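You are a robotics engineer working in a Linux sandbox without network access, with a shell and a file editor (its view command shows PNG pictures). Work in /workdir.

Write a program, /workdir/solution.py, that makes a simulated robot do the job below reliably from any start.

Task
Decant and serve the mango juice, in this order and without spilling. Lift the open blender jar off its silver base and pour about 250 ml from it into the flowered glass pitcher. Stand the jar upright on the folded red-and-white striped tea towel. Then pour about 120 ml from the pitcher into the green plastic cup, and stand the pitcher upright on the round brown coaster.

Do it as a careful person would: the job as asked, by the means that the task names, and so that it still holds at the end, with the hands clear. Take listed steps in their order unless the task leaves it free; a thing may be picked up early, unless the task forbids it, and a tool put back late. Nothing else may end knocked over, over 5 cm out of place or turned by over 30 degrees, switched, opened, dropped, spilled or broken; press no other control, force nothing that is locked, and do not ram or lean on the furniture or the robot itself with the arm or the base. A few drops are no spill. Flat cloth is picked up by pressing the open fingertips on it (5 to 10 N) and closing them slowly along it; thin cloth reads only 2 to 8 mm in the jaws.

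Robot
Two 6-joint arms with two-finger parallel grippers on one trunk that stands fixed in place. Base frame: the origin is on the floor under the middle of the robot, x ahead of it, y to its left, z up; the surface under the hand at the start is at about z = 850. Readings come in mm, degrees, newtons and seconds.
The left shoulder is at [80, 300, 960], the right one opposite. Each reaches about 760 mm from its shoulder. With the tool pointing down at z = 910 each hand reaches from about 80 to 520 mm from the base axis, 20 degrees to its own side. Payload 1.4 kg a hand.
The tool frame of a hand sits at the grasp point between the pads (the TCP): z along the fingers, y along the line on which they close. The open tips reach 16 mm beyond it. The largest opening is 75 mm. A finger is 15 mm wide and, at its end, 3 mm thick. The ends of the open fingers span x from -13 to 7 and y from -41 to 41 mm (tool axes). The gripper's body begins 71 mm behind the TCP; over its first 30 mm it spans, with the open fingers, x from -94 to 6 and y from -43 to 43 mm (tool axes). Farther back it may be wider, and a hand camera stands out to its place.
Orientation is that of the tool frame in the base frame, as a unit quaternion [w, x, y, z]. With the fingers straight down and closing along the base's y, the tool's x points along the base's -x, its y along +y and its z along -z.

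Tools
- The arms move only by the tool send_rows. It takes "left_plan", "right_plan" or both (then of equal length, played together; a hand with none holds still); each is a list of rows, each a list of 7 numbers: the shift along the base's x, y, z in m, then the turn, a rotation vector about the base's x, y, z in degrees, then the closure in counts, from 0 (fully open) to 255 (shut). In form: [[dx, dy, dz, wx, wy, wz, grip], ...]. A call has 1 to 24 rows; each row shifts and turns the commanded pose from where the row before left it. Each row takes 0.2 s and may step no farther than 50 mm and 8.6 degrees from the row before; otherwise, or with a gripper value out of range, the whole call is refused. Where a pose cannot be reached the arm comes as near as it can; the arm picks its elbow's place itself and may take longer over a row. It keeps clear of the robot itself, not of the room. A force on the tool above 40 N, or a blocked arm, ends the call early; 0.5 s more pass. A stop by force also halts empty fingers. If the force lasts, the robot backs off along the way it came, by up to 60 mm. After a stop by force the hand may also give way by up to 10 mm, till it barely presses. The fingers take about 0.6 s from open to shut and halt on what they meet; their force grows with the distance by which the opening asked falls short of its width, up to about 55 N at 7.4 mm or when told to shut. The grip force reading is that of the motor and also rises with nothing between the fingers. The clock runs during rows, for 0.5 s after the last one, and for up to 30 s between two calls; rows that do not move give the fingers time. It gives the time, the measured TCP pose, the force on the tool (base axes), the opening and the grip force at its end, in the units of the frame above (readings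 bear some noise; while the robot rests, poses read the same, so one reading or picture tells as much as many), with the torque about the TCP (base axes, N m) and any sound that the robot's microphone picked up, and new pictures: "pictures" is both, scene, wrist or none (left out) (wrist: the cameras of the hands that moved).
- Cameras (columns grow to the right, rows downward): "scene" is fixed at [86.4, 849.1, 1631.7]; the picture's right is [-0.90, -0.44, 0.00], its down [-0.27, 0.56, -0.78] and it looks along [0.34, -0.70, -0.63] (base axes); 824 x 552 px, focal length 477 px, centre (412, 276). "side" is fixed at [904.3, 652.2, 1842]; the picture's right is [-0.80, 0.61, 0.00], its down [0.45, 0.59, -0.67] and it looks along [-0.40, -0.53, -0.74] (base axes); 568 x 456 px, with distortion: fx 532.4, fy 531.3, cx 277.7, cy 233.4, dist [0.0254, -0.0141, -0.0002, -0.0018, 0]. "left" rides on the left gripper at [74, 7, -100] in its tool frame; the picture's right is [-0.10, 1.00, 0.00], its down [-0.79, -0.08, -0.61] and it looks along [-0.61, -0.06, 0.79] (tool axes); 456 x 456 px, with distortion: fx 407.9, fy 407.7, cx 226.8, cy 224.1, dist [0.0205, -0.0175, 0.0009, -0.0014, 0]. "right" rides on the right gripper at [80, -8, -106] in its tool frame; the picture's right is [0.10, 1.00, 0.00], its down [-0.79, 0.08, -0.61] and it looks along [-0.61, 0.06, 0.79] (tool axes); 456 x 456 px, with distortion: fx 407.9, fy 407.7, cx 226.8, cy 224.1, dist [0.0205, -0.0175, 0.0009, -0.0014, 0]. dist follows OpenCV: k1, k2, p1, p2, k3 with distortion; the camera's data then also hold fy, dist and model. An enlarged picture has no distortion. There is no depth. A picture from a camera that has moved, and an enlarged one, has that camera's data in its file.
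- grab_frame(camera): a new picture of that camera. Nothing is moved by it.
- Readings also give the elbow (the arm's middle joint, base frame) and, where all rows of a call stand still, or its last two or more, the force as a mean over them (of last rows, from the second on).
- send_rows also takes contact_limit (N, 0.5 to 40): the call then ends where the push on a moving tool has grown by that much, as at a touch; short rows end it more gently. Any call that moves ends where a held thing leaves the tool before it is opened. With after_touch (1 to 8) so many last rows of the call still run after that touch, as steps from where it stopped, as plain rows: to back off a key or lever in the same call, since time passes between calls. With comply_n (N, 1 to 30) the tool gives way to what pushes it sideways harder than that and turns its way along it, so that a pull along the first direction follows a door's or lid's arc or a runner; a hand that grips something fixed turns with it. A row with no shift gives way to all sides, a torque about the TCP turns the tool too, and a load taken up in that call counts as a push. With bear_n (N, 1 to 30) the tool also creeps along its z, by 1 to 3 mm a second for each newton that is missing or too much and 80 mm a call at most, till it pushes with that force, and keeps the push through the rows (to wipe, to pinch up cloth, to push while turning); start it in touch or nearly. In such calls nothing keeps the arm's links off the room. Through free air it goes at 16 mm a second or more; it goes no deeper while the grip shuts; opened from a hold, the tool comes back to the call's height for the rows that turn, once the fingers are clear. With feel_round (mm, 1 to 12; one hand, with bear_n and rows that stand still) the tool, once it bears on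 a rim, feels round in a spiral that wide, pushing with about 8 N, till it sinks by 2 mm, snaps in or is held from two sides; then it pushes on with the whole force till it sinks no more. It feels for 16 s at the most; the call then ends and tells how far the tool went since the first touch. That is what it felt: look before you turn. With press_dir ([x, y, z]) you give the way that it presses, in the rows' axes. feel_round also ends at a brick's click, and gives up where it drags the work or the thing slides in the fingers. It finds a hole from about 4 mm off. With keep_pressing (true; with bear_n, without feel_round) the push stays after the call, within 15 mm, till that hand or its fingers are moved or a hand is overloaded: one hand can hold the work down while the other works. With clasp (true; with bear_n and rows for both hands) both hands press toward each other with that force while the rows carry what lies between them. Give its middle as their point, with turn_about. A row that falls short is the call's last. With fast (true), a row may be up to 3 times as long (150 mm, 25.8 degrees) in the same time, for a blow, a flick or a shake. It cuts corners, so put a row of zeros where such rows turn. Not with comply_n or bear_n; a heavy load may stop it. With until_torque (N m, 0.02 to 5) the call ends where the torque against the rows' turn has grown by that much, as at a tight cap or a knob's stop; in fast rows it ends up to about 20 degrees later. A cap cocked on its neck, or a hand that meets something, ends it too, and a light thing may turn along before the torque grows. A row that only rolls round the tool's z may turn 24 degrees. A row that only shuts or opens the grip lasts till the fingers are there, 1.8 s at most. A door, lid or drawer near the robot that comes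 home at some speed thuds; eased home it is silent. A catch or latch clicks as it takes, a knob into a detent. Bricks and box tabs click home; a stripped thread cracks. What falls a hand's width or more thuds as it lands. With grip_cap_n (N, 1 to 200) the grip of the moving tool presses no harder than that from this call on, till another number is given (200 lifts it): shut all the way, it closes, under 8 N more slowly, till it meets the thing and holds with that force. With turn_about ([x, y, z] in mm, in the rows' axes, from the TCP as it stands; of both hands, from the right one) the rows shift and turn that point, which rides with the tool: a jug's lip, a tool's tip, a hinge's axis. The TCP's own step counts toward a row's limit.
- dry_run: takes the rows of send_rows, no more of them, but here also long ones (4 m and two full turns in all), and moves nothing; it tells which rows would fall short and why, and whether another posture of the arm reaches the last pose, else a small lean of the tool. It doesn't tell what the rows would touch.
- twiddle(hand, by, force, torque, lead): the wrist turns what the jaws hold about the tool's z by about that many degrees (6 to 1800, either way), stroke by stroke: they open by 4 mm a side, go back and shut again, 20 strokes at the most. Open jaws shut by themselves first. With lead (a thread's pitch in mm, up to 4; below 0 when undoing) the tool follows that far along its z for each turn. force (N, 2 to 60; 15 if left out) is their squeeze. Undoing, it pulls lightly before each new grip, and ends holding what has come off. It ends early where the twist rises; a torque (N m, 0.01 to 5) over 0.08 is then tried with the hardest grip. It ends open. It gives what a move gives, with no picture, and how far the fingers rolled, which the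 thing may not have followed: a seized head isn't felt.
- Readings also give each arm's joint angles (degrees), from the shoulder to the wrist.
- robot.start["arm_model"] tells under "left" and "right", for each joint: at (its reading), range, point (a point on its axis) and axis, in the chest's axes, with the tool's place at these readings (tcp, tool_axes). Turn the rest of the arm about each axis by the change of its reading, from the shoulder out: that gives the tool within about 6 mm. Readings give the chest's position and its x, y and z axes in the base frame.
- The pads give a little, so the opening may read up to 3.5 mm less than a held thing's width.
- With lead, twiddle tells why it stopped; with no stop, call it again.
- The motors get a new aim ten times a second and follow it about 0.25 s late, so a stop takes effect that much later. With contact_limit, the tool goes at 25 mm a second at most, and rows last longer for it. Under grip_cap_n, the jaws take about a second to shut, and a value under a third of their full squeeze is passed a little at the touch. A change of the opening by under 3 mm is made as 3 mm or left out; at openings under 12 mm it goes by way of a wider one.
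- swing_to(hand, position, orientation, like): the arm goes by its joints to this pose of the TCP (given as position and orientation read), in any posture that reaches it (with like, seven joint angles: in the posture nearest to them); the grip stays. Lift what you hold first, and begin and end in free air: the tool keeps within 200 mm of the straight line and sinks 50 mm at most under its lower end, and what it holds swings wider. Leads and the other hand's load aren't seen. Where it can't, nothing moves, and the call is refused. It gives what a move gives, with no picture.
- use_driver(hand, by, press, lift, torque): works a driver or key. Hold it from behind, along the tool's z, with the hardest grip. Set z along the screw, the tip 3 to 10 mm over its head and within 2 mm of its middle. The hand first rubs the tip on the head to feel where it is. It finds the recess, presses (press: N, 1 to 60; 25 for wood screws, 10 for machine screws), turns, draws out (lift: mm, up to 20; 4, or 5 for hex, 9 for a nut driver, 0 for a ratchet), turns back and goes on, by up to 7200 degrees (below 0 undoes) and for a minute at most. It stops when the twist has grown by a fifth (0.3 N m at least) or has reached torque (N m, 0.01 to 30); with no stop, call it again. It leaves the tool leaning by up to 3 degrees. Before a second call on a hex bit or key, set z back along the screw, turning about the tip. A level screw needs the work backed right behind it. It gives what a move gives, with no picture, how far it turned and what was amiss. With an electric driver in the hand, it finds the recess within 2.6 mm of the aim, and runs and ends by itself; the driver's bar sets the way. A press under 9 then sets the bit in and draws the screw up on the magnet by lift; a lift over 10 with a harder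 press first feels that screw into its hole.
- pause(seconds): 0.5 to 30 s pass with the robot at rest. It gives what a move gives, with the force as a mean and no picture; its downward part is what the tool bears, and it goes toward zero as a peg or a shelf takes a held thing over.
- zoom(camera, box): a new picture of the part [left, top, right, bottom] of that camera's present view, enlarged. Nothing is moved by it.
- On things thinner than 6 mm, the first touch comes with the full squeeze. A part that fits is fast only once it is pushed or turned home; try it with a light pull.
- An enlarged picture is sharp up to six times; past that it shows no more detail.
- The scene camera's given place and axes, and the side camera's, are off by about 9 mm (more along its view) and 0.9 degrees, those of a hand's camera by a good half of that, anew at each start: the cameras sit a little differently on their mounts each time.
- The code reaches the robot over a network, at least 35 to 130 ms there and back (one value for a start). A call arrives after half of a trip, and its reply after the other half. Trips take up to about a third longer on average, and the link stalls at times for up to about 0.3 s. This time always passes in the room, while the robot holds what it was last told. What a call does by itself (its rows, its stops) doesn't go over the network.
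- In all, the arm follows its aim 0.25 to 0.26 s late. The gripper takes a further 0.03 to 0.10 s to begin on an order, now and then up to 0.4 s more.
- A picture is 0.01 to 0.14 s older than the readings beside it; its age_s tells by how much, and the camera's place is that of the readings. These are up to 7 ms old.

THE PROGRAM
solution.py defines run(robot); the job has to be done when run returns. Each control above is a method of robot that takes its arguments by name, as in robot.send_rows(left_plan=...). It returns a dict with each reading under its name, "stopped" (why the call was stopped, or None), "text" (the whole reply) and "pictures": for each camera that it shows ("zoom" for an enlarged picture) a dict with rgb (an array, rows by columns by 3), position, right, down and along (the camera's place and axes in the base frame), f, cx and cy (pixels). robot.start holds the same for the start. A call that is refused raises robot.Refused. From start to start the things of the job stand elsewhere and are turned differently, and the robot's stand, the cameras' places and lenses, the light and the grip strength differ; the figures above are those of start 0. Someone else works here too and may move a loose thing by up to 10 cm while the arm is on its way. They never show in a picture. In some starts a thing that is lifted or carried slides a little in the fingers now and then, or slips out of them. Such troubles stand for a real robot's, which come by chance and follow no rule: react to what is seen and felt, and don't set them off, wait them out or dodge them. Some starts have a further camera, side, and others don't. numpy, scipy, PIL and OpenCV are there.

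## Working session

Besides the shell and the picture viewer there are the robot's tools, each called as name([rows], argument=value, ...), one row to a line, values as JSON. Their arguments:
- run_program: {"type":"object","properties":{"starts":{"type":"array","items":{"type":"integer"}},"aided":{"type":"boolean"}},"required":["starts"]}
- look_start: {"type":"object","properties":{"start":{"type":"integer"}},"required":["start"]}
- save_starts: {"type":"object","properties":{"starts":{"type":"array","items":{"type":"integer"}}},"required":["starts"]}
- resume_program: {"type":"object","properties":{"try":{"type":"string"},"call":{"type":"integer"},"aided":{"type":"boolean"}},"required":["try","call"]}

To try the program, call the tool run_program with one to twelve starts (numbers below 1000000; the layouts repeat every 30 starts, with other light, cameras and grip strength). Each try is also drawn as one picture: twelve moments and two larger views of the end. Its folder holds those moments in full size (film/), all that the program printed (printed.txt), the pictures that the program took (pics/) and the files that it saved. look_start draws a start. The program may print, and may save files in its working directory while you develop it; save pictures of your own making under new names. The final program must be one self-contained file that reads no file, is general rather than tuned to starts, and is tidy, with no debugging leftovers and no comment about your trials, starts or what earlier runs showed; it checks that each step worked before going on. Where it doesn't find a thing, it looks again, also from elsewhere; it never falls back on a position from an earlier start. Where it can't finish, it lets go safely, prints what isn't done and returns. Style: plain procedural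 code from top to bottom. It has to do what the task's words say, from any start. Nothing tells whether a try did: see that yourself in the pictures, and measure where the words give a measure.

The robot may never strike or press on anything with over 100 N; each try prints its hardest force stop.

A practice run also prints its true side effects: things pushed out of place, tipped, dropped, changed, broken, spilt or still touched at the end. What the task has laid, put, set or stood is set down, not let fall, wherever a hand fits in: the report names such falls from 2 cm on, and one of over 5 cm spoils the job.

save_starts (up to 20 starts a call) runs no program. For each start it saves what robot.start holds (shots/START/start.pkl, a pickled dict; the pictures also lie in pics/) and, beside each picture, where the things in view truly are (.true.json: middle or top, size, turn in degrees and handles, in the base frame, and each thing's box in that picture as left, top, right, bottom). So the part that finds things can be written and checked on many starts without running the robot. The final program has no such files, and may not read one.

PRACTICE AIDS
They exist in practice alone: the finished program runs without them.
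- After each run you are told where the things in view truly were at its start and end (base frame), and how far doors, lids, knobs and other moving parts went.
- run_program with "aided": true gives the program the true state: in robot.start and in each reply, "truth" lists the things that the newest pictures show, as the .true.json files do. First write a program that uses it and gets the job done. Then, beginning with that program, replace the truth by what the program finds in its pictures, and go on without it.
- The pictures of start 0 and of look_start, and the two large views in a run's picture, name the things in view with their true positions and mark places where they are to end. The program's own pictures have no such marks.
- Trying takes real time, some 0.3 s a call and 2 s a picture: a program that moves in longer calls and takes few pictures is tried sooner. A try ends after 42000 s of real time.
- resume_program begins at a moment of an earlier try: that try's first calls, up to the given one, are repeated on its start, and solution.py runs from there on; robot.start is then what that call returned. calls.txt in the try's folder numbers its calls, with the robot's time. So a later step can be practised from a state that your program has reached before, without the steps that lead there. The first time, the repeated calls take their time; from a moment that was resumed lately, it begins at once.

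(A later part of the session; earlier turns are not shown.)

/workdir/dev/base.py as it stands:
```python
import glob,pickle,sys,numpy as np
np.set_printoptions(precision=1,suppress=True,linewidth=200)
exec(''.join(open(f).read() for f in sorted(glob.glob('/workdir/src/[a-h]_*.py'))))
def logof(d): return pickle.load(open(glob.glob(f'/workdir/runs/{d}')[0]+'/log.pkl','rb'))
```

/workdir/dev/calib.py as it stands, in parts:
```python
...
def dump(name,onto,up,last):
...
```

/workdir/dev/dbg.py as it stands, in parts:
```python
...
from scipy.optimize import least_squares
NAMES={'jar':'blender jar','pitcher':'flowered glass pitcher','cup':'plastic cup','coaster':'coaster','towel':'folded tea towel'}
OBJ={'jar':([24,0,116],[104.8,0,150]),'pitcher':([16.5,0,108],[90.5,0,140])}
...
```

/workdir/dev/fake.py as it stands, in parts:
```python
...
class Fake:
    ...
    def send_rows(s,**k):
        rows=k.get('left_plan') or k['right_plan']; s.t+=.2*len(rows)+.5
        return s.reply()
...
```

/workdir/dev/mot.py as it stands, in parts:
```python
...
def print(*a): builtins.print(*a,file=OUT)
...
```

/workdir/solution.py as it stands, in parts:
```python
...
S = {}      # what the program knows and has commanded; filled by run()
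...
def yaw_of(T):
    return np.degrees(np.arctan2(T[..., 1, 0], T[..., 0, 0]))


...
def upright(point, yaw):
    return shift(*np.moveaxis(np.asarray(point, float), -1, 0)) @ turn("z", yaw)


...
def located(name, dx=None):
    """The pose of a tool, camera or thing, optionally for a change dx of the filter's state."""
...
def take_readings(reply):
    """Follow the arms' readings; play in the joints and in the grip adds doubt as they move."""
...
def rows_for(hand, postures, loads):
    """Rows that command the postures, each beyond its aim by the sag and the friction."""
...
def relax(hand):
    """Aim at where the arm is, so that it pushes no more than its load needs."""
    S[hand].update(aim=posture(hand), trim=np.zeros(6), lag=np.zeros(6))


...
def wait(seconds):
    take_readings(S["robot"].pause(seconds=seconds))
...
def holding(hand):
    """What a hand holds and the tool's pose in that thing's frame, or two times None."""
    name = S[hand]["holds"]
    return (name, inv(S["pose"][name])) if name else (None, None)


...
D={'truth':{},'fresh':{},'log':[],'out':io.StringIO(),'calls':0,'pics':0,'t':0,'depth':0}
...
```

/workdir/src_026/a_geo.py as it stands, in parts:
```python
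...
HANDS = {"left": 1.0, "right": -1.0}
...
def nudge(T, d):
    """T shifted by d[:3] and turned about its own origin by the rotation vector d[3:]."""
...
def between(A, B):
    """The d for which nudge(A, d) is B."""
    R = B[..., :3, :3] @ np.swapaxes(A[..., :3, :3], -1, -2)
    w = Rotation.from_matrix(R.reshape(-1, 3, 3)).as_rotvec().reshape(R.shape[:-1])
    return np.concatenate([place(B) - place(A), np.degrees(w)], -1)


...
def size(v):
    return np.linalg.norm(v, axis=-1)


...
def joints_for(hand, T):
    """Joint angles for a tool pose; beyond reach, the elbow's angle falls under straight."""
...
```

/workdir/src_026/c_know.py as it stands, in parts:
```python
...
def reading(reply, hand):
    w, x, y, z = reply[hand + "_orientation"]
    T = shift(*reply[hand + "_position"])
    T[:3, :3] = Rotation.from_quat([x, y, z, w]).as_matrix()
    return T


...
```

```bash
cd /workdir && export OMP_NUM_THREADS=1; cat > dev/blocked.py <<'E'
exec(open('/workdir/dev/base.py').read())
import os
rows=[]
for d in sorted(glob.glob('/workdir/runs/02[568]_*')):
    run=os.path.basename(d); L=logof(run)['log']; prev=None; cmd={}
    st=logof(run)['start']
    for h in HANDS: cmd[h]=reading(st,h)
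    last=st
    for e in L:
        if e['m']=='send_rows':
            h='left' if 'left_plan' in e['kw'] else 'right'; R=np.array(e['kw'][h+'_plan']); C=cmd[h]; C0=C; Cs=[]
            for r in R: C=nudge(C,np.r_[r[:3]*1000,r[3:6]]); Cs.append(C)
            s=e['reply']['stopped']; M=reading(e['reply'],h); M0=reading(last,h)
            if s and 'row' in s:
                k=int(s.split('row ')[1].split()[0]); C=Cs[k-1]
            off=between(M,C); off0=between(M0,C0)
            rows.append((run,e['call'],h,e['arms'][h]['holds'],size(off0[:3]),size(off0[3:]),size(off[:3]),size(off[3:]),len(R),size(between(C0,C)[:3]),size(between(M0,M)[:3]),s and s[:60],e['stack'][-5:-2],np.delete(e['reply'][h+'_joint angles'],2),e['t']-last['time_s']))
            cmd[h]=M if s else C
        if e['m']!='zoom': last=e['reply']
def show(r): print(r[0][4:],r[1],r[2][0],r[3],'off0 %.0f/%.0f off %.0f/%.0f'%r[4:8],'rows',r[8],'cmd %.0f moved %.0f'%r[9:11],f'dt {r[14]:.1f}',r[11],r[12],r[13].round().astype(int).tolist())
print('STOPS'); [show(r) for r in rows if r[11]]
print('LARGEST'); [show(r) for r in sorted([r for r in rows if not r[11]],key=lambda r:-r[6])[:14]]
print('LIFT'); [show(r) for r in sorted([r for r in rows if not r[11] and 'grip_and_lift' in r[12]+[''] and r[3]=='pitcher'],key=lambda r:-r[6])[:6]]
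pickle.dump(rows,open('/tmp/rows.pkl','wb'))
E
python3 dev/blocked.py | cut -c1-260
```

```text
STOPS
start57 101 l jar off0 129/24 off 218/49 rows 13 cmd 155 moved 159 dt 4.6 stopped in row 13 (left hand): the arm was blocked; the comm ['approach', 'go', 'follow'] [8, 13, 88, 9, 128, 3]
start57 104 l jar off0 33/3 off 114/23 rows 3 cmd 30 moved 58 dt 1.6 stopped in row 3 (left hand): the arm was blocked; the comma ['go', 'follow', 'send'] [8, 14, 90, 11, 127, 2]
start43 153 l jar off0 119/25 off 236/45 rows 20 cmd 124 moved 169 dt 5.9 stopped in row 20 (left hand): the arm was blocked; the comm ['approach', 'go', 'follow'] [16, 16, 107, -23, 106, -5]
start43 155 l jar off0 24/2 off 95/17 rows 3 cmd 32 moved 43 dt 1.7 stopped in row 3 (left hand): the arm was blocked; the comma ['go', 'follow', 'send'] [16, 17, 109, -21, 106, -5]
start37 92 r pitcher off0 36/6 off 19/3 rows 4 cmd 0 moved 17 dt 0.9 stopped in row 1 (right hand): the held thing left the tool; ['grip_and_lift', 'slide', 'follow'] [32, 30, 52, 42, 112, 38]
start45 96 l jar off0 126/25 off 201/48 rows 16 cmd 197 moved 205 dt 5.7 stopped in row 16 (left hand): the arm was blocked; the comm ['approach', 'go', 'follow'] [14, 4, 110, -16, 134, -5]
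start45 99 l jar off0 27/3 off 115/25 rows 3 cmd 28 moved 65 dt 1.6 stopped in row 3 (left hand): the arm was blocked; the comma ['go', 'follow', 'send'] [14, 6, 112, -15, 133, -6]
start45 103 l jar off0 33/4 off 115/26 rows 3 cmd 28 moved 63 dt 1.7 stopped in row 3 (left hand): the arm was blocked; the comma ['go', 'follow', 'send'] [13, 5, 114, -16, 132, -5]
start45 245 l pitcher off0 24/5 off 56/10 rows 4 cmd 27 moved 6 dt 1.9 stopped in row 4 (left hand): the arm was blocked; the comma ['grip_and_lift', 'slide', 'follow'] [25, 18, 125, -51, 117, 2]
LARGEST
start50 318 r pitcher off0 136/22 off 167/27 rows 4 cmd 34 moved 3 dt 1.4 None ['grip_and_lift', 'slide', 'follow'] [43, 55, 70, -32, 118, 6]
start50 319 r pitcher off0 167/27 off 164/26 rows 6 cmd 20 moved 23 dt 1.8 None ['grip_and_lift', 'slide', 'follow'] [43, 53, 68, -29, 118, 6]
start83 275 l pitcher off0 132/20 off 161/25 rows 4 cmd 34 moved 4 dt 1.3 None ['grip_and_lift', 'slide', 'follow'] [38, 48, 80, -41, 96, 5]
start50 352 r pitcher off0 116/19 off 158/25 rows 4 cmd 44 moved 2 dt 1.4 None ['put_aside', 'let_go', 'follow'] [42, 54, 68, -42, 114, 3]
start83 280 l pitcher off0 157/23 off 157/23 rows 14 cmd 123 moved 124 dt 4.3 None ['raise_clear', 'slide', 'follow'] [38, 41, 60, -16, 96, 5]
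start83 276 l pitcher off0 161/25 off 157/23 rows 6 cmd 20 moved 24 dt 1.8 None ['grip_and_lift', 'slide', 'follow'] [38, 47, 78, -40, 96, 5]
start38 151 r jar off0 127/18 off 153/23 rows 4 cmd 32 moved 6 dt 1.4 None ['grip_and_lift', 'slide', 'follow'] [31, 60, 42, -34, 89, 0]
start53 166 r jar off0 150/22 off 152/23 rows 11 cmd 75 moved 71 dt 3.6 None ['approach', 'go', 'follow'] [31, 40, 67, -37, 87, 1]
start61 132 r jar off0 124/20 off 151/25 rows 4 cmd 32 moved 5 dt 1.4 None ['grip_and_lift', 'slide', 'follow'] [15, 53, 50, -30, 71, 5]
start83 147 r jar off0 147/22 off 151/23 rows 10 cmd 18 moved 15 dt 2.6 None ['grip_and_lift', 'slide', 'follow'] [30, 63, 29, -12, 87, 0]
start53 162 r jar off0 146/22 off 150/22 rows 10 cmd 18 moved 15 dt 2.6 None ['grip_and_lift', 'slide', 'follow'] [30, 66, 27, -21, 86, 1]
start34 213 r pitcher off0 123/21 off 150/26 rows 4 cmd 32 moved 5 dt 1.4 None ['grip_and_lift', 'slide', 'follow'] [39, 39, 92, -36, 117, 6]
start34 214 r pitcher off0 150/26 off 150/25 rows 6 cmd 20 moved 20 dt 1.8 None ['grip_and_lift', 'slide', 'follow'] [39, 37, 91, -34, 117, 6]
start34 218 r pitcher off0 150/25 off 149/25 rows 15 cmd 133 moved 133 dt 4.5 None ['raise_clear', 'slide', 'follow'] [39, 31, 70, -7, 117, 6]
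LIFT
start50 318 r pitcher off0 136/22 off 167/27 rows 4 cmd 34 moved 3 dt 1.4 None ['grip_and_lift', 'slide', 'follow'] [43, 55, 70, -32, 118, 6]
start50 319 r pitcher off0 167/27 off 164/26 rows 6 cmd 20 moved 23 dt 1.8 None ['grip_and_lift', 'slide', 'follow'] [43, 53, 68, -29, 118, 6]
start83 275 l pitcher off0 132/20 off 161/25 rows 4 cmd 34 moved 4 dt 1.3 None ['grip_and_lift', 'slide', 'follow'] [38, 48, 80, -41, 96, 5]
start83 276 l pitcher off0 161/25 off 157/23 rows 6 cmd 20 moved 24 dt 1.8 None ['grip_and_lift', 'slide', 'follow'] [38, 47, 78, -40, 96, 5]
start34 213 r pitcher off0 123/21 off 150/26 rows 4 cmd 32 moved 5 dt 1.4 None ['grip_and_lift', 'slide', 'follow'] [39, 39, 92, -36, 117, 6]
start34 214 r pitcher off0 150/26 off 150/25 rows 6 cmd 20 moved 20 dt 1.8 None ['grip_and_lift', 'slide', 'follow'] [39, 37, 91, -34, 117, 6]
```

```bash
cd /workdir && export OMP_NUM_THREADS=1; cat > dev/blocked.py <<'E'
exec(open('/workdir/dev/base.py').read())
import os
rows=[]
for d in sorted(glob.glob('/workdir/runs/02[5678]_*')):
    run=os.path.basename(d); L=logof(run)['log']
    for k,e in enumerate(L):
        if e['m']=='send_rows':
            h='left' if 'left_plan' in e['kw'] else 'right'; a=e['arms'][h]
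            if not a['holds']: continue
            q=np.delete(e['reply'][h+'_joint angles'],2); qc=joints_for(h,a['command']); s=e['reply']['stopped']
            R=np.array(e['kw'][h+'_plan'])
            if len(R)==24 and not s: continue
            rows.append((run[4:],e['call'],h[0],a['holds'],qc-q,qc-(a['aim']-e['off'][h]),q,bool(s),e['stack'][-6:-2],np.round(R[-1,:6]*[1e3,1e3,1e3,1,1,1],1),e['reply'][h+'_force'],e['reply'][h+'_moment']))
def show(r): print(*r[:4],'err',r[4],'lead',r[5],'q',r[6].round().astype(int).tolist(),r[8][1:3],r[9],r[10],r[11])
print('STOPS'); [show(r) for r in rows if r[7]]
print('LARGEST'); [show(r) for r in sorted([r for r in rows if not r[7]],key=lambda r:-abs(r[4]).max())[:22]]
E
python3 dev/blocked.py | tr -s ' ' | cut -c1-250
```

```text
STOPS
start57 101 l jar err [ 0.4 -8.9 -4.8 -28.2 0.7 9.7] lead [ 0.1 -4.7 -2.9 -15.2 0.4 5.5] q [8, 13, 88, 9, 128, 3] ['approach', 'go'] [-5.4 1. -4.9 -0.4 0. 0.4] [2.2, 0.2, -9.5] [0.97, -0.09, 0.05]
start57 104 l jar err [ 0.3 -6.5 -9.1 -24.2 0.2 8.4] lead [ 0. -3. -2.7 -10.8 0.1 4. ] q [8, 14, 90, 11, 127, 2] ['go', 'follow'] [0. 0. 0. 0. 0. 0.] [0.9, 0.4, -8.4] [0.88, -0.12, -0.05]
start43 153 l jar err [ -0.3 -8.8 -4.6 -28. -0.5 10.3] lead [ -0.1 -4.6 -2.7 -14.9 -0.1 5.8] q [16, 16, 107, -23, 106, -5] ['approach', 'go'] [-4.3 -2.3 -6.4 1. -0. -1.5] [1.7, -0.1, -9.4] [0.77, -0.57, 0.01]
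start43 155 l jar err [ -0.2 -7.1 -5.4 -22.4 -1. 7.6] lead [-0. -1.9 -1.7 -7.1 0.1 2.7] q [16, 17, 109, -21, 106, -5] ['go', 'follow'] [0. 0. 0. 0. 0. 0.] [-2.7, 1.1, -3.1] [0.52, 0.01, -0.03]
start37 92 r pitcher err [-0.1 -0.7 -0.9 -1.2 0.2 0.6] lead [-0. -2.6 -3.1 -7.7 0.1 1.9] q [32, 30, 52, 42, 112, 38] ['grip_and_lift', 'slide'] [0. 0. 0. 0. 0. 0.] [-0.3, 0.6, -0.4] [0.01, 0.05, 0.04]
start45 96 l jar err [ 0.1 -7.7 -5.7 -27.9 0. 8.9] lead [ 0.1 -4.4 -2.9 -15.2 0. 5.1] q [14, 4, 110, -16, 134, -5] ['approach', 'go'] [-9. 1.3 -4.4 -0.3 0.3 0.5] [0.6, -1.6, -10.0] [0.87, -0.09, -0.01]
start45 99 l jar err [ 0.2 -8.1 -7.3 -25. 0.9 8.1] lead [ 0. -2.8 -2.7 -10.8 -0.2 4.1] q [14, 6, 112, -15, 133, -6] ['go', 'follow'] [0. 0. 0. 0. 0. 0.] [-0.1, -0.2, -10.3] [0.83, -0.14, -0.03]
start45 103 l jar err [ 0.4 -7.8 -10.5 -27.6 2. 9.2] lead [ -0. -3.7 -3.6 -14.4 -0.3 5.5] q [13, 5, 114, -16, 132, -5] ['go', 'follow'] [0. 0. 0. 0. 0. 0.] [-0.1, -1.3, -9.4] [0.82, -0.17, -0.07]
start45 245 l pitcher err [ 0. -4.7 -4.5 -15.3 0.1 6.5] lead [ 0. -4.9 -4.1 -14.3 -0. 5.3] q [25, 18, 125, -51, 117, 2] ['grip_and_lift', 'slide'] [-0.7 0.2 5. -0.5 -0.8 -0.1] [-0.5, -0.5, -2.2] [0.28, -0.27, 0.02]
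LARGEST
start43 159 l jar err [ 0.1 -3.4 -10.9 -19.5 0.4 6.9] lead [ 0. -3.9 -3.5 -14.1 0.2 5.4] q [16, 12, 113, -31, 105, -2] ['go', 'follow'] [0. 0. 0. 0. 0. 0.] [5.4, -2.6, -8.6] [0.89, -0.14, 0.05]
start43 157 l jar err [ -0.1 -6.1 -7.3 -19.3 -0.6 6.4] lead [-0. -1.9 -1.7 -7.1 0.1 2.7] q [16, 16, 111, -24, 106, -4] ['go', 'follow'] [0. 0. 0. 0. 0. 0.] [6.0, -1.5, -10.0] [0.87, -0.28, 0.05]
start43 158 l jar err [ -0.1 -4.5 -8.9 -18.5 -0.3 6.9] lead [ -0. -2.9 -2.6 -10.6 0.2 4. ] q [16, 14, 112, -28, 106, -3] ['go', 'follow'] [0. 0. 0. 0. 0. 0.] [7.0, -1.7, -9.2] [0.84, -0.22, 0.04]
start43 156 l jar err [ -0.1 -5.9 -5.2 -17.4 -0.8 5.8] lead [-0. -1. -0.9 -3.5 0.1 1.3] q [16, 17, 110, -22, 106, -5] ['go', 'follow'] [0. 0. 0. 0. 0. 0.] [3.3, -1.4, -7.0] [0.67, -0.14, 0.0]
start42 272 l pitcher err [ 0. -3. -4.4 -16.3 0. 4.1] lead [ 0. -3.8 -4.2 -15.7 -0.6 4.8] q [21, 11, 110, -37, 96, 5] ['travel', 'go'] [ 8.4 -0.4 0.7 -0.1 -1. 0.1] [-6.2, 1.4, -11.3] [0.77, 0.02, 0.07]
start57 109 l jar err [ 0.4 -2.6 -3. -16.2 0.1 5.1] lead [ 0.1 -4. -2.9 -15.2 0.2 5. ] q [11, -11, 120, -18, 127, 6] ['approach', 'go'] [-7.6 -1.2 -2.9 -0.2 -0.6 -0.2] [8.9, -0.6, -6.8] [0.82, 0.37, -0.04]
start42 273 l pitcher err [ -0.1 -3.3 -2.2 -16.2 -0.1 4.2] lead [ 0. -3.8 -2.1 -15.7 -0.6 4.8] q [22, 28, 122, -66, 96, 5] ['put_aside', 'slide'] [ 0.4 -0.1 -6.6 0. 0. 0. ] [-1.1, 0.6, -5.5] [0.82, 0.09, 0.03]
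start60 152 l jar err [ 0.7 -3.3 -2.8 -15.9 0.1 5. ] lead [ 0.1 -3.2 -2.9 -15.7 -0.5 5.6] q [13, -35, 145, -26, 132, 0] ['approach', 'go'] [-6.6 0.4 -7.7 0.1 0.1 -0.3] [6.5, -0.3, -3.7] [0.9, 0.59, 0.05]
start42 274 l pitcher err [ -0.1 -3.4 -2.3 -15.7 0.2 3.9] lead [ -0. -3.5 -2.2 -16. -0.2 4.4] q [22, 28, 122, -67, 96, 5] ['put_aside', 'settle'] [0. 0. 0. 0. 0. 0.] [-0.8, 0.5, -7.2] [0.74, 0.05, -0.03]
start33 92 l jar err [ -0.3 -4.2 -2.5 -15.6 -0.3 5.7] lead [ -0.1 -3.9 -2.8 -15.2 -0. 5.7] q [0, -9, 114, -22, 110, 1] ['approach', 'go'] [-8.1 2.1 -4.9 0.1 0.1 0. ] [5.2, -0.1, -5.5] [0.92, 0.43, 0.04]
start45 102 l jar err [ 0.4 -5. -7.1 -15.5 1.7 4.9] lead [ 0. -2.8 -2.7 -10.8 -0.2 4.1] q [13, 3, 112, -24, 132, -2] ['go', 'follow'] [0. 0. 0. 0. 0. 0.] [2.8, -0.3, -9.1] [0.8, 0.26, -0.06]
start33 96 l jar err [ 0.7 -3.3 -2.8 -15.4 0.1 4.3] lead [ 0.1 -3.3 -2.7 -14.6 -0.5 4.9] q [21, -26, 142, -37, 139, -6] ['approach', 'go'] [-4.5 -3.7 -6.2 -0.6 0.4 0.4] [4.6, -0.3, -7.6] [0.82, 0.42, -0.09]
start36 149 l jar err [ 0.1 -4.7 -2.5 -15.4 0.2 4.7] lead [ 0.1 -4.4 -2.7 -14.7 0.3 5. ] q [12, 4, 102, -17, 136, 5] ['approach', 'go'] [-9.1 0.2 -3.4 -0.2 0.2 0.2] [9.2, -1.4, -6.3] [0.8, 0.55, -0.1]
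start50 200 l jar err [ -0.4 -4.5 -2.9 -15.4 -0.5 5.2] lead [ -0.1 -4.6 -2.9 -15.6 -0.3 5.1] q [-8, 4, 100, -16, 113, 3] ['approach', 'go'] [-8.3 0.1 -2. 0.5 0.2 -0.5] [8.9, 0.8, -5.6] [0.76, 0.45, 0.08]
start34 93 l jar err [ 0.3 -4.7 -2.8 -15.3 0.5 5. ] lead [ 0.1 -4.6 -2.9 -15.5 0.3 5.2] q [10, 4, 99, -14, 139, -4] ['approach', 'go'] [-6.4 1.2 -5. -0.1 0.1 0.3] [7.6, -0.9, -6.4] [0.83, 0.62, -0.04]
start61 296 r pitcher err [ 0. -5. -3. -15.3 -0.3 -5.7] lead [ 0.1 -5.1 -3. -15.9 0.2 -5.5] q [-42, 11, 110, -30, 49, -90] ['tilt_to', 'slide'] [-0.2 1.1 0.1 -0.4 -0.1 -0.1] [4.8, -4.9, -8.9] [0.61, -0.09, 0.03]
start42 275 l pitcher err [ -0.1 -3.4 -2.4 -15.3 0.6 3.9] lead [ -0.1 -3.4 -2.2 -15.8 0.1 4. ] q [21, 28, 122, -67, 96, 4] ['put_aside', 'settle'] [0. 0. 0. 0. 0. 0.] [2.7, -0.6, -9.1] [0.65, -0.15, -0.02]
start45 112 l jar err [ 0.6 -2.3 -2.5 -15.3 0.1 4.5] lead [ 0.1 -3.4 -2.8 -14.5 -0.2 5. ] q [24, -24, 136, -34, 144, -4] ['approach', 'go'] [-5.5 -5.6 -4.1 -0.8 0.4 0.1] [6.0, -1.0, -6.4] [0.83, 0.39, -0.1]
start57 108 l jar err [ 0.3 -2.8 -10.2 -15.3 0.7 5.4] lead [ -0. -4. -3.6 -14.5 0.1 5.4] q [8, 9, 90, -2, 127, 7] ['go', 'follow'] [0. 0. 0. 0. 0. 0.] [5.2, 0.2, -8.1] [0.77, 0.28, -0.02]
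start36 153 l jar err [ 0.3 -3.9 -2.3 -15.3 0.3 4.7] lead [ 0.1 -3.5 -2.7 -14.3 0.3 4.9] q [22, -20, 132, -23, 142, 4] ['approach', 'go'] [-8.6 -3.5 -5.8 -0.2 0.2 -0.6] [5.2, -0.7, -7.0] [0.87, 0.49, -0.09]
start31 320 r pitcher err [ 0.2 -5.2 -2.3 -15.2 -0. -4.7] lead [ 0.1 -5.3 -2.5 -14.3 -0.1 -4.5] q [-45, 15, 104, -26, 44, -84] ['tilt_to', 'slide'] [-0.3 3.1 -1.2 -1.3 -0.3 -0.4] [8.2, -8.1, -8.4] [0.49, -0.17, 0.03]
start50 204 l jar err [ -0.5 -3.3 -2.9 -15.1 -0.6 5.3] lead [ -0.1 -3.6 -2.9 -15.3 -0.3 5. ] q [-14, -23, 132, -22, 105, 2] ['approach', 'go'] [-8.9 0.5 -5.1 0.3 0.2 0.1] [5.2, 0.2, -7.0] [0.8, 0.37, 0.02]
```

```bash
cd /workdir && export OMP_NUM_THREADS=1; python3 - <<'E'
exec(open('/workdir/dev/base.py').read())
L=logof('028_start45')['log']
e=L[95]; R=np.array(e['kw']['left_plan']); print(e['call'],{k:v for k,v in e['kw'].items() if k!='left_plan'}); print(np.round(R*[1e3,1e3,1e3,1,1,1,1],1))
for k in range(90,108):
    e=L[k]
    if e['m']!='zoom': print(e['call'],e['t'],e['reply']['left_joint angles'],e['reply']['left_position'],e['reply']['left_force'],[ (t['centre'],t['tilt']) for t in e['reply'].get('truth',[]) if t['name']=='blender jar'],e['reply']['stopped'] and 'STOP')
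print(e['reply'].keys())
open('/workdir/dev/rows96.py','w').write('ROWS='+repr(L[95]['kw']['left_plan'])+'\n')
E
sed -n 92,100p runs/028_start45/calls.txt | cut -c1-300
```

```text
96 {}
[[-13.5   3.   25.8  -0.5  -1.6   0.1 255. ]
 [ -3.3  -0.4  -4.9  -0.1   0.1   0.1 255. ]
 [ -6.    0.6   1.5   0.    0.1   0.  255. ]
 [ -7.4   0.7   1.2   0.    0.1   0.  255. ]
 [ -9.6   1.    1.5   0.    0.2   0.  255. ]
 [-12.3   1.2   2.   -0.1   0.2  -0.  255. ]
 [-14.6   1.9   2.2  -0.1   0.2  -0.1 255. ]
 [-12.5   6.8   0.8   0.6  -0.   -0.4 255. ]
 [-14.8   6.5   0.1   0.3   0.1  -0.1 255. ]
 [-15.6   6.8   0.2   0.4   0.1  -0.1 255. ]
 [-15.8   6.9   0.4   0.4   0.1  -0.1 255. ]
 [-15.2   6.6   0.5   0.4   0.1  -0.1 255. ]
 [-13.9   6.    0.5   0.3   0.   -0.1 255. ]
 [-10.7   4.8  -2.9   0.5   1.1  -0.1 255. ]
 [-11.7   5.1   0.9  -0.3  -0.6   0.8 255. ]
 [ -9.    1.3  -4.4  -0.3   0.3   0.5 255. ]]
91 156.5 [15.3, 48.5, 0.0, 52.1, -22.9, 136.5, 0.1] [731.4, 241.4, 1145.7] [-9.8, 2.8, -12.9] [([777.0, 167.0, 1124.0], 3)] None
92 158.5 [15.3, 49.3, 0.0, 47.5, -18.7, 136.6, -0.2] [732.1, 241.6, 1158.1] [-9.0, 2.5, -12.4] [([777.0, 168.0, 1135.0], 4)] None
96 164.2 [13.6, 4.3, 0.0, 110.0, -16.1, 134.4, -5.4] [544.2, 305.7, 1106.5] [0.6, -1.6, -10.0] [([580.0, 236.0, 1068.0], 27)] STOP
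97 165.4 [13.6, 4.5, 0.0, 110.1, -19.6, 134.0, -3.9] [549.8, 303.1, 1115.3] [1.7, -0.7, -12.2] [([587.0, 232.0, 1079.0], 23)] None
98 166.7 [13.4, 3.3, 0.0, 110.0, -23.4, 133.7, -2.9] [551.0, 302.4, 1137.9] [1.4, -0.3, -12.1] [([590.0, 230.0, 1106.0], 17)] None
99 168.3 [13.5, 6.3, 0.0, 111.8, -14.6, 133.3, -5.6] [544.3, 304.4, 1073.2] [-0.1, -0.2, -10.3] [([576.0, 235.0, 1031.0], 32)] STOP
100 169.5 [13.4, 6.3, 0.0, 111.9, -19.1, 132.7, -4.3] [551.5, 301.2, 1085.9] [6.3, -1.4, -9.9] [([585.0, 230.0, 1047.0], 27)] None
101 170.7 [13.3, 4.3, 0.0, 111.7, -21.0, 132.6, -3.1] [549.8, 301.3, 1109.1] [2.4, -1.1, -11.0] [([586.0, 229.0, 1074.0], 22)] None
102 171.9 [13.3, 3.2, 0.0, 111.6, -24.1, 132.5, -2.4] [550.5, 300.9, 1128.9] [2.8, -0.3, -9.1] [([589.0, 228.0, 1097.0], 17)] None
103 173.6 [13.3, 5.1, 0.0, 114.1, -15.6, 132.1, -5.3] [539.4, 303.9, 1067.0] [-0.1, -1.3, -9.4] [([569.0, 234.0, 1025.0], 32)] STOP
104 174.8 [13.4, 5.2, 0.0, 114.3, -19.8, 131.8, -4.0] [545.9, 300.9, 1077.9] [4.6, -1.0, -10.0] [([578.0, 230.0, 1039.0], 27)] None
105 176.0 [13.2, 3.4, 0.0, 114.3, -22.6, 131.5, -3.3] [545.8, 301.4, 1101.4] [4.7, -2.1, -9.8] [([581.0, 229.0, 1066.0], 22)] None
106 177.2 [13.2, 1.5, 0.0, 114.2, -25.4, 131.4, -1.8] [544.2, 300.5, 1126.6] [4.9, -1.0, -8.3] [([581.0, 228.0, 1096.0], 16)] None
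107 178.4 [13.3, 0.2, 0.0, 114.1, -28.8, 131.6, -1.2] [542.2, 300.0, 1149.4] [5.1, -0.4, -8.4] [([582.0, 228.0, 1122.0], 11)] None
108 180.2 [5.7, -3.3, 0.0, 112.7, -26.8, 129.2, -1.3] [530.2, 359.5, 1181.5] [11.2, -1.5, -4.7] [([577.0, 289.0, 1156.0], 9)] None
dict_keys(['stopped', 'time_s', 'left_position', 'left_orientation', 'left_force', 'left_moment', 'left_gripper_width', 'left_grip_force', 'left_joint angles', 'left_elbow', 'right_position', 'right_orientation', 'right_force', 'right_moment', 'right_gripper_width', 'right_grip_force', 'right_joint angles', 'right_elbow', "left joints allow a turn about the tool's z of", 'chest position', 'chest axes', 'stops so far', 'truth'])
92 158.5 s send_rows
93 158.6 s zoom
94 158.7 s zoom
95 158.8 s zoom
96 164.2 s send_rows
97 165.4 s send_rows
98 166.7 s send_rows
99 168.3 s send_rows
100 169.5 s send_rows
```

```bash
cd /workdir && export OMP_NUM_THREADS=1; cat dev/rows96.py > dev/x_blk.py; cat >> dev/x_blk.py <<'E'
def raw(tag,rows,**kw):
    arm=S['left']; C=arm['command']
    for r in rows: C=nudge(C,np.r_[np.array(r[:3])*1000,r[3:6]])
    t0=D['t']; r=S['robot'].send_rows(left_plan=rows,**kw); take_readings(r); arm['command']=C
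    q=np.delete(r['left_joint angles'],2)
    print(tag,'dt %.1f'%(D['t']-t0),len(rows),'err',joints_for('left',C)-q,'q',q,'F',r['left_force'],r['stopped'])
    if r['stopped']:
        print(r['text']); wait(1); relax('left'); rows_for('left',[arm['aim']],[arm['load']])
    else: relax('left')
    return r['stopped']
Z=[0,0,0,0,0,0,255]
def experiment():
    s=raw('rows+zeros',ROWS+[Z]*5)
    for k in range(3): raw('zeros',[Z]*3)
    def fix():
        T=located('jar'); goal=upright([540,280,1100],yaw_of(T))@holding('left')[1]
        d=between(located('left'),goal); n=12
        raw('fix',[[*(d[:3]/n/1000),*(d[3:]/n),255]]*n)
    fix(); fix()
    for yaw in (0,-12,-12,-12):
        if yaw: raw('yaw',[[0,0,0,0,0,yaw/6,255]]*6)
        for name,step in (('x-',[-.008,0,0]),('x+',[.008,0,0]),('y+',[0,.008,0]),('y-',[0,-.008,0]),('z+',[0,0,.008]),('z-',[0,0,-.008]),('p+',[0,0,0,0,-1,0]),('p-',[0,0,0,0,1,0])):
            if raw(name,[(step+[0,0,0])[:6]+[255]]*5): fix()
E
python3 dev/resume.py 028_start45 95 dev/x_blk.py && python3 -m py_compile solution.py
```

```text
(no output)
```

resume_program(try="028_start45", call=95, aided=true)

```text
start 45: the program ran to its end; ended at 235 s after 43 calls; force stops 0; side effects: blender jar is still touched; picture: runs/029_start45/film.png
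truly, at the start (base frame, mm): blender jar middle [777.0, 170.0, 1116.0], turned 123.0 degrees; flowered glass pitcher middle [557.0, 67.0, 958.0], turned 94.0 degrees; folded tea towel middle [437.0, 422.0, 858.0], turned 130.0 degrees; plastic cup middle [455.0, -190.0, 900.0], turned -48.0 degrees; coaster middle [397.0, 88.0, 853.0], turned -90.0 degrees; drinking glass middle [625.0, -300.0, 912.0], turned -70.0 degrees; drinking glass middle [635.0, -180.0, 912.0], turned -90.0 degrees; drinking glass middle [640.0, -420.0, 912.0], turned -50.0 degrees; blender speed dial middle [695.0, 150.0, 936.0], turned to 0.0 degrees (shut 0.0, open 120.0); mango middle [718.0, 398.0, 883.0], turned -28.0 degrees; mango middle [750.0, 477.0, 884.0], turned -20.0 degrees; green tray middle [781.0, 464.0, 864.0], turned -115.0 degrees; blender base middle [790.0, 150.0, 931.0], turned -90.0 degrees; spoon middle [390.0, 750.0, 859.0], turned -90.0 degrees
truly, at the end (base frame, mm): blender jar middle [541.0, 314.0, 1224.0], turned 87.0 degrees; flowered glass pitcher middle [557.0, 67.0, 958.0], turned 94.0 degrees; folded tea towel middle [437.0, 422.0, 858.0], turned 130.0 degrees; plastic cup middle [455.0, -190.0, 900.0], turned -48.0 degrees; coaster middle [397.0, 88.0, 853.0], turned -90.0 degrees; mango middle [718.0, 398.0, 883.0], turned -28.0 degrees; blender speed dial middle [695.0, 150.0, 936.0], turned to 0.0 degrees (shut 0.0, open 120.0); mango middle [750.0, 477.0, 884.0], turned -20.0 degrees; drive coupling middle [790.0, 150.0, 993.0], turned to -0.0 degrees (shut 0.0, open 360.0); green tray middle [781.0, 464.0, 864.0], turned -115.0 degrees; blender base middle [790.0, 150.0, 931.0], turned -90.0 degrees; mango middle [790.0, 551.0, 884.0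], turned -32.0 degrees
truly, parts that move: blender speed dial turns from 0 (shut) to 120 (open) degrees: 0 at the start, 0 to 0 on the way, 0 at the end; drive coupling turns from 0 (shut) to 360 (open) degrees: -0 at the start, -0 to -0 on the way, -0 at the end
[-4.7, -0.6, -14.7] None
z- dt 1.7 5 err [ -0.3  -4.3  -2.9 -13.9   0.1   4.5] q [ -5.2  -6.4 108.6 -15.5 104.3  11.3] F [5.3, -0.1, -6.1] None
p+ dt 1.5 5 err [ -0.1  -3.4  -2.5 -14.    0.4   5. ] q [ -5.3  -6.4 112.1 -24.9 104.3  11.2] F [3.1, 0.5, -6.6] None
p- dt 1.6 5 err [ -0.2  -4.3  -4.1 -12.1  -0.2   4.8] q [ -5.3  -6.4 109.8 -17.3 104.6  11. ] F [-4.8, -1.1, -16.2] None
yaw dt 1.9 6 err [ -0.5  -4.1  -3.8 -12.1  -0.9   5.5] q [-12.   -6.7 109.5 -16.3  87.9  18. ] F [-5.0, -1.6, -15.3] None
x- dt 1.6 5 err [ -0.6  -4.   -2.1 -11.3  -0.5   5.4] q [-13.9 -15.1 113.8 -14.9  85.7  18.9] F [6.7, 1.1, -5.7] None
x+ dt 1.6 5 err [  0.1  -2.6  -3.8 -12.6   0.1   4.7] q [-12.6  -8.2 109.5 -15.8  86.9  18.8] F [-4.4, -0.8, -12.0] None
y+ dt 1.6 5 err [ -0.6  -2.4  -4.  -12.2  -1.    5.8] q [-19.4  -6.  107.7 -17.   81.1  20.7] F [-4.2, -2.0, -12.5] None
y- dt 1.7 5 err [ -0.   -4.2  -2.4 -11.6   0.2   4.8] q [-12.5  -6.6 108.1 -16.8  86.8  18.7] F [6.7, 0.9, -6.1] None
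z+ dt 1.6 5 err [ -0.2  -2.5  -3.8 -10.7  -0.    4.9] q [-12.3  -6.3  98.5  -8.7  87.   18.6] F [-4.6, 0.0, -16.5] None
z- dt 1.5 5 err [ -0.2  -4.2  -2.4 -13.   -0.    4.9] q [-12.3  -6.6 108.1 -15.4  87.   18.6] F [5.9, 1.3, -5.3] None
p+ dt 1.6 5 err [ -0.1  -3.3  -2.3 -12.9   0.3   5.5] q [-12.3  -6.7 112.  -25.2  87.3  18.9] F [3.6, 0.8, -5.0] None
p- dt 1.6 5 err [ -0.2  -4.2  -4.2 -10.6  -0.2   4.8] q [-12.3  -6.6 109.9 -17.8  87.2  18.7] F [1.1, 0.2, -13.7] None
yaw dt 1.8 6 err [ -0.4  -2.4  -3.6 -10.1   0.    5.7] q [-18.7  -5.9 107.6 -20.7  70.   25.6] F [-8.4, -4.8, -15.0] None
x- dt 1.6 5 err [-0.4 -3.7 -2.1 -9.4  0.4  5.7] q [-21.6 -12.6 112.5 -20.2  67.   26.9] F [8.7, 1.9, -3.6] None
x+ dt 1.6 5 err [-0.2 -2.4 -3.8 -9.7  0.6  4.9] q [-18.9  -5.9 107.8 -21.1  69.4  26.4] F [-6.2, -0.9, -14.3] None
y+ dt 1.6 5 err [-0.3 -2.3 -3.7 -9.2  0.2  5.7] q [-25.7  -2.6 105.1 -23.6  63.6  28.9] F [-5.1, -5.1, -13.4] None
y- dt 1.6 5 err [-0.1 -3.9 -2.3 -8.3  1.1  4.7] q [-19.   -4.4 106.3 -22.5  68.9  26.6] F [7.4, 2.1, -6.1] None
z+ dt 1.6 5 err [-0.3 -2.3 -3.8 -8.1  0.6  4.9] q [-18.8  -4.1  96.9 -13.6  69.4  26.4] F [-9.2, -2.8, -17.5] None
z- dt 1.6 5 err [ -0.1  -3.9  -2.4 -10.3   0.7   4.8] q [-19.   -4.4 106.4 -20.5  69.3  26.5] F [4.4, 2.5, -6.3] None
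p+ dt 1.6 5 err [ -0.3  -3.   -1.9 -10.9   0.8   5.8] q [-18.6  -4.4 109.8 -29.9  70.1  26.9] F [1.2, -0.1, -7.2] None
p- dt 1.6 5 err [-0.3 -3.9 -3.8 -8.7  0.4  4.8] q [-18.8  -4.4 107.8 -22.1  69.6  26.5] F [0.8, -0.4, -13.3] None
```

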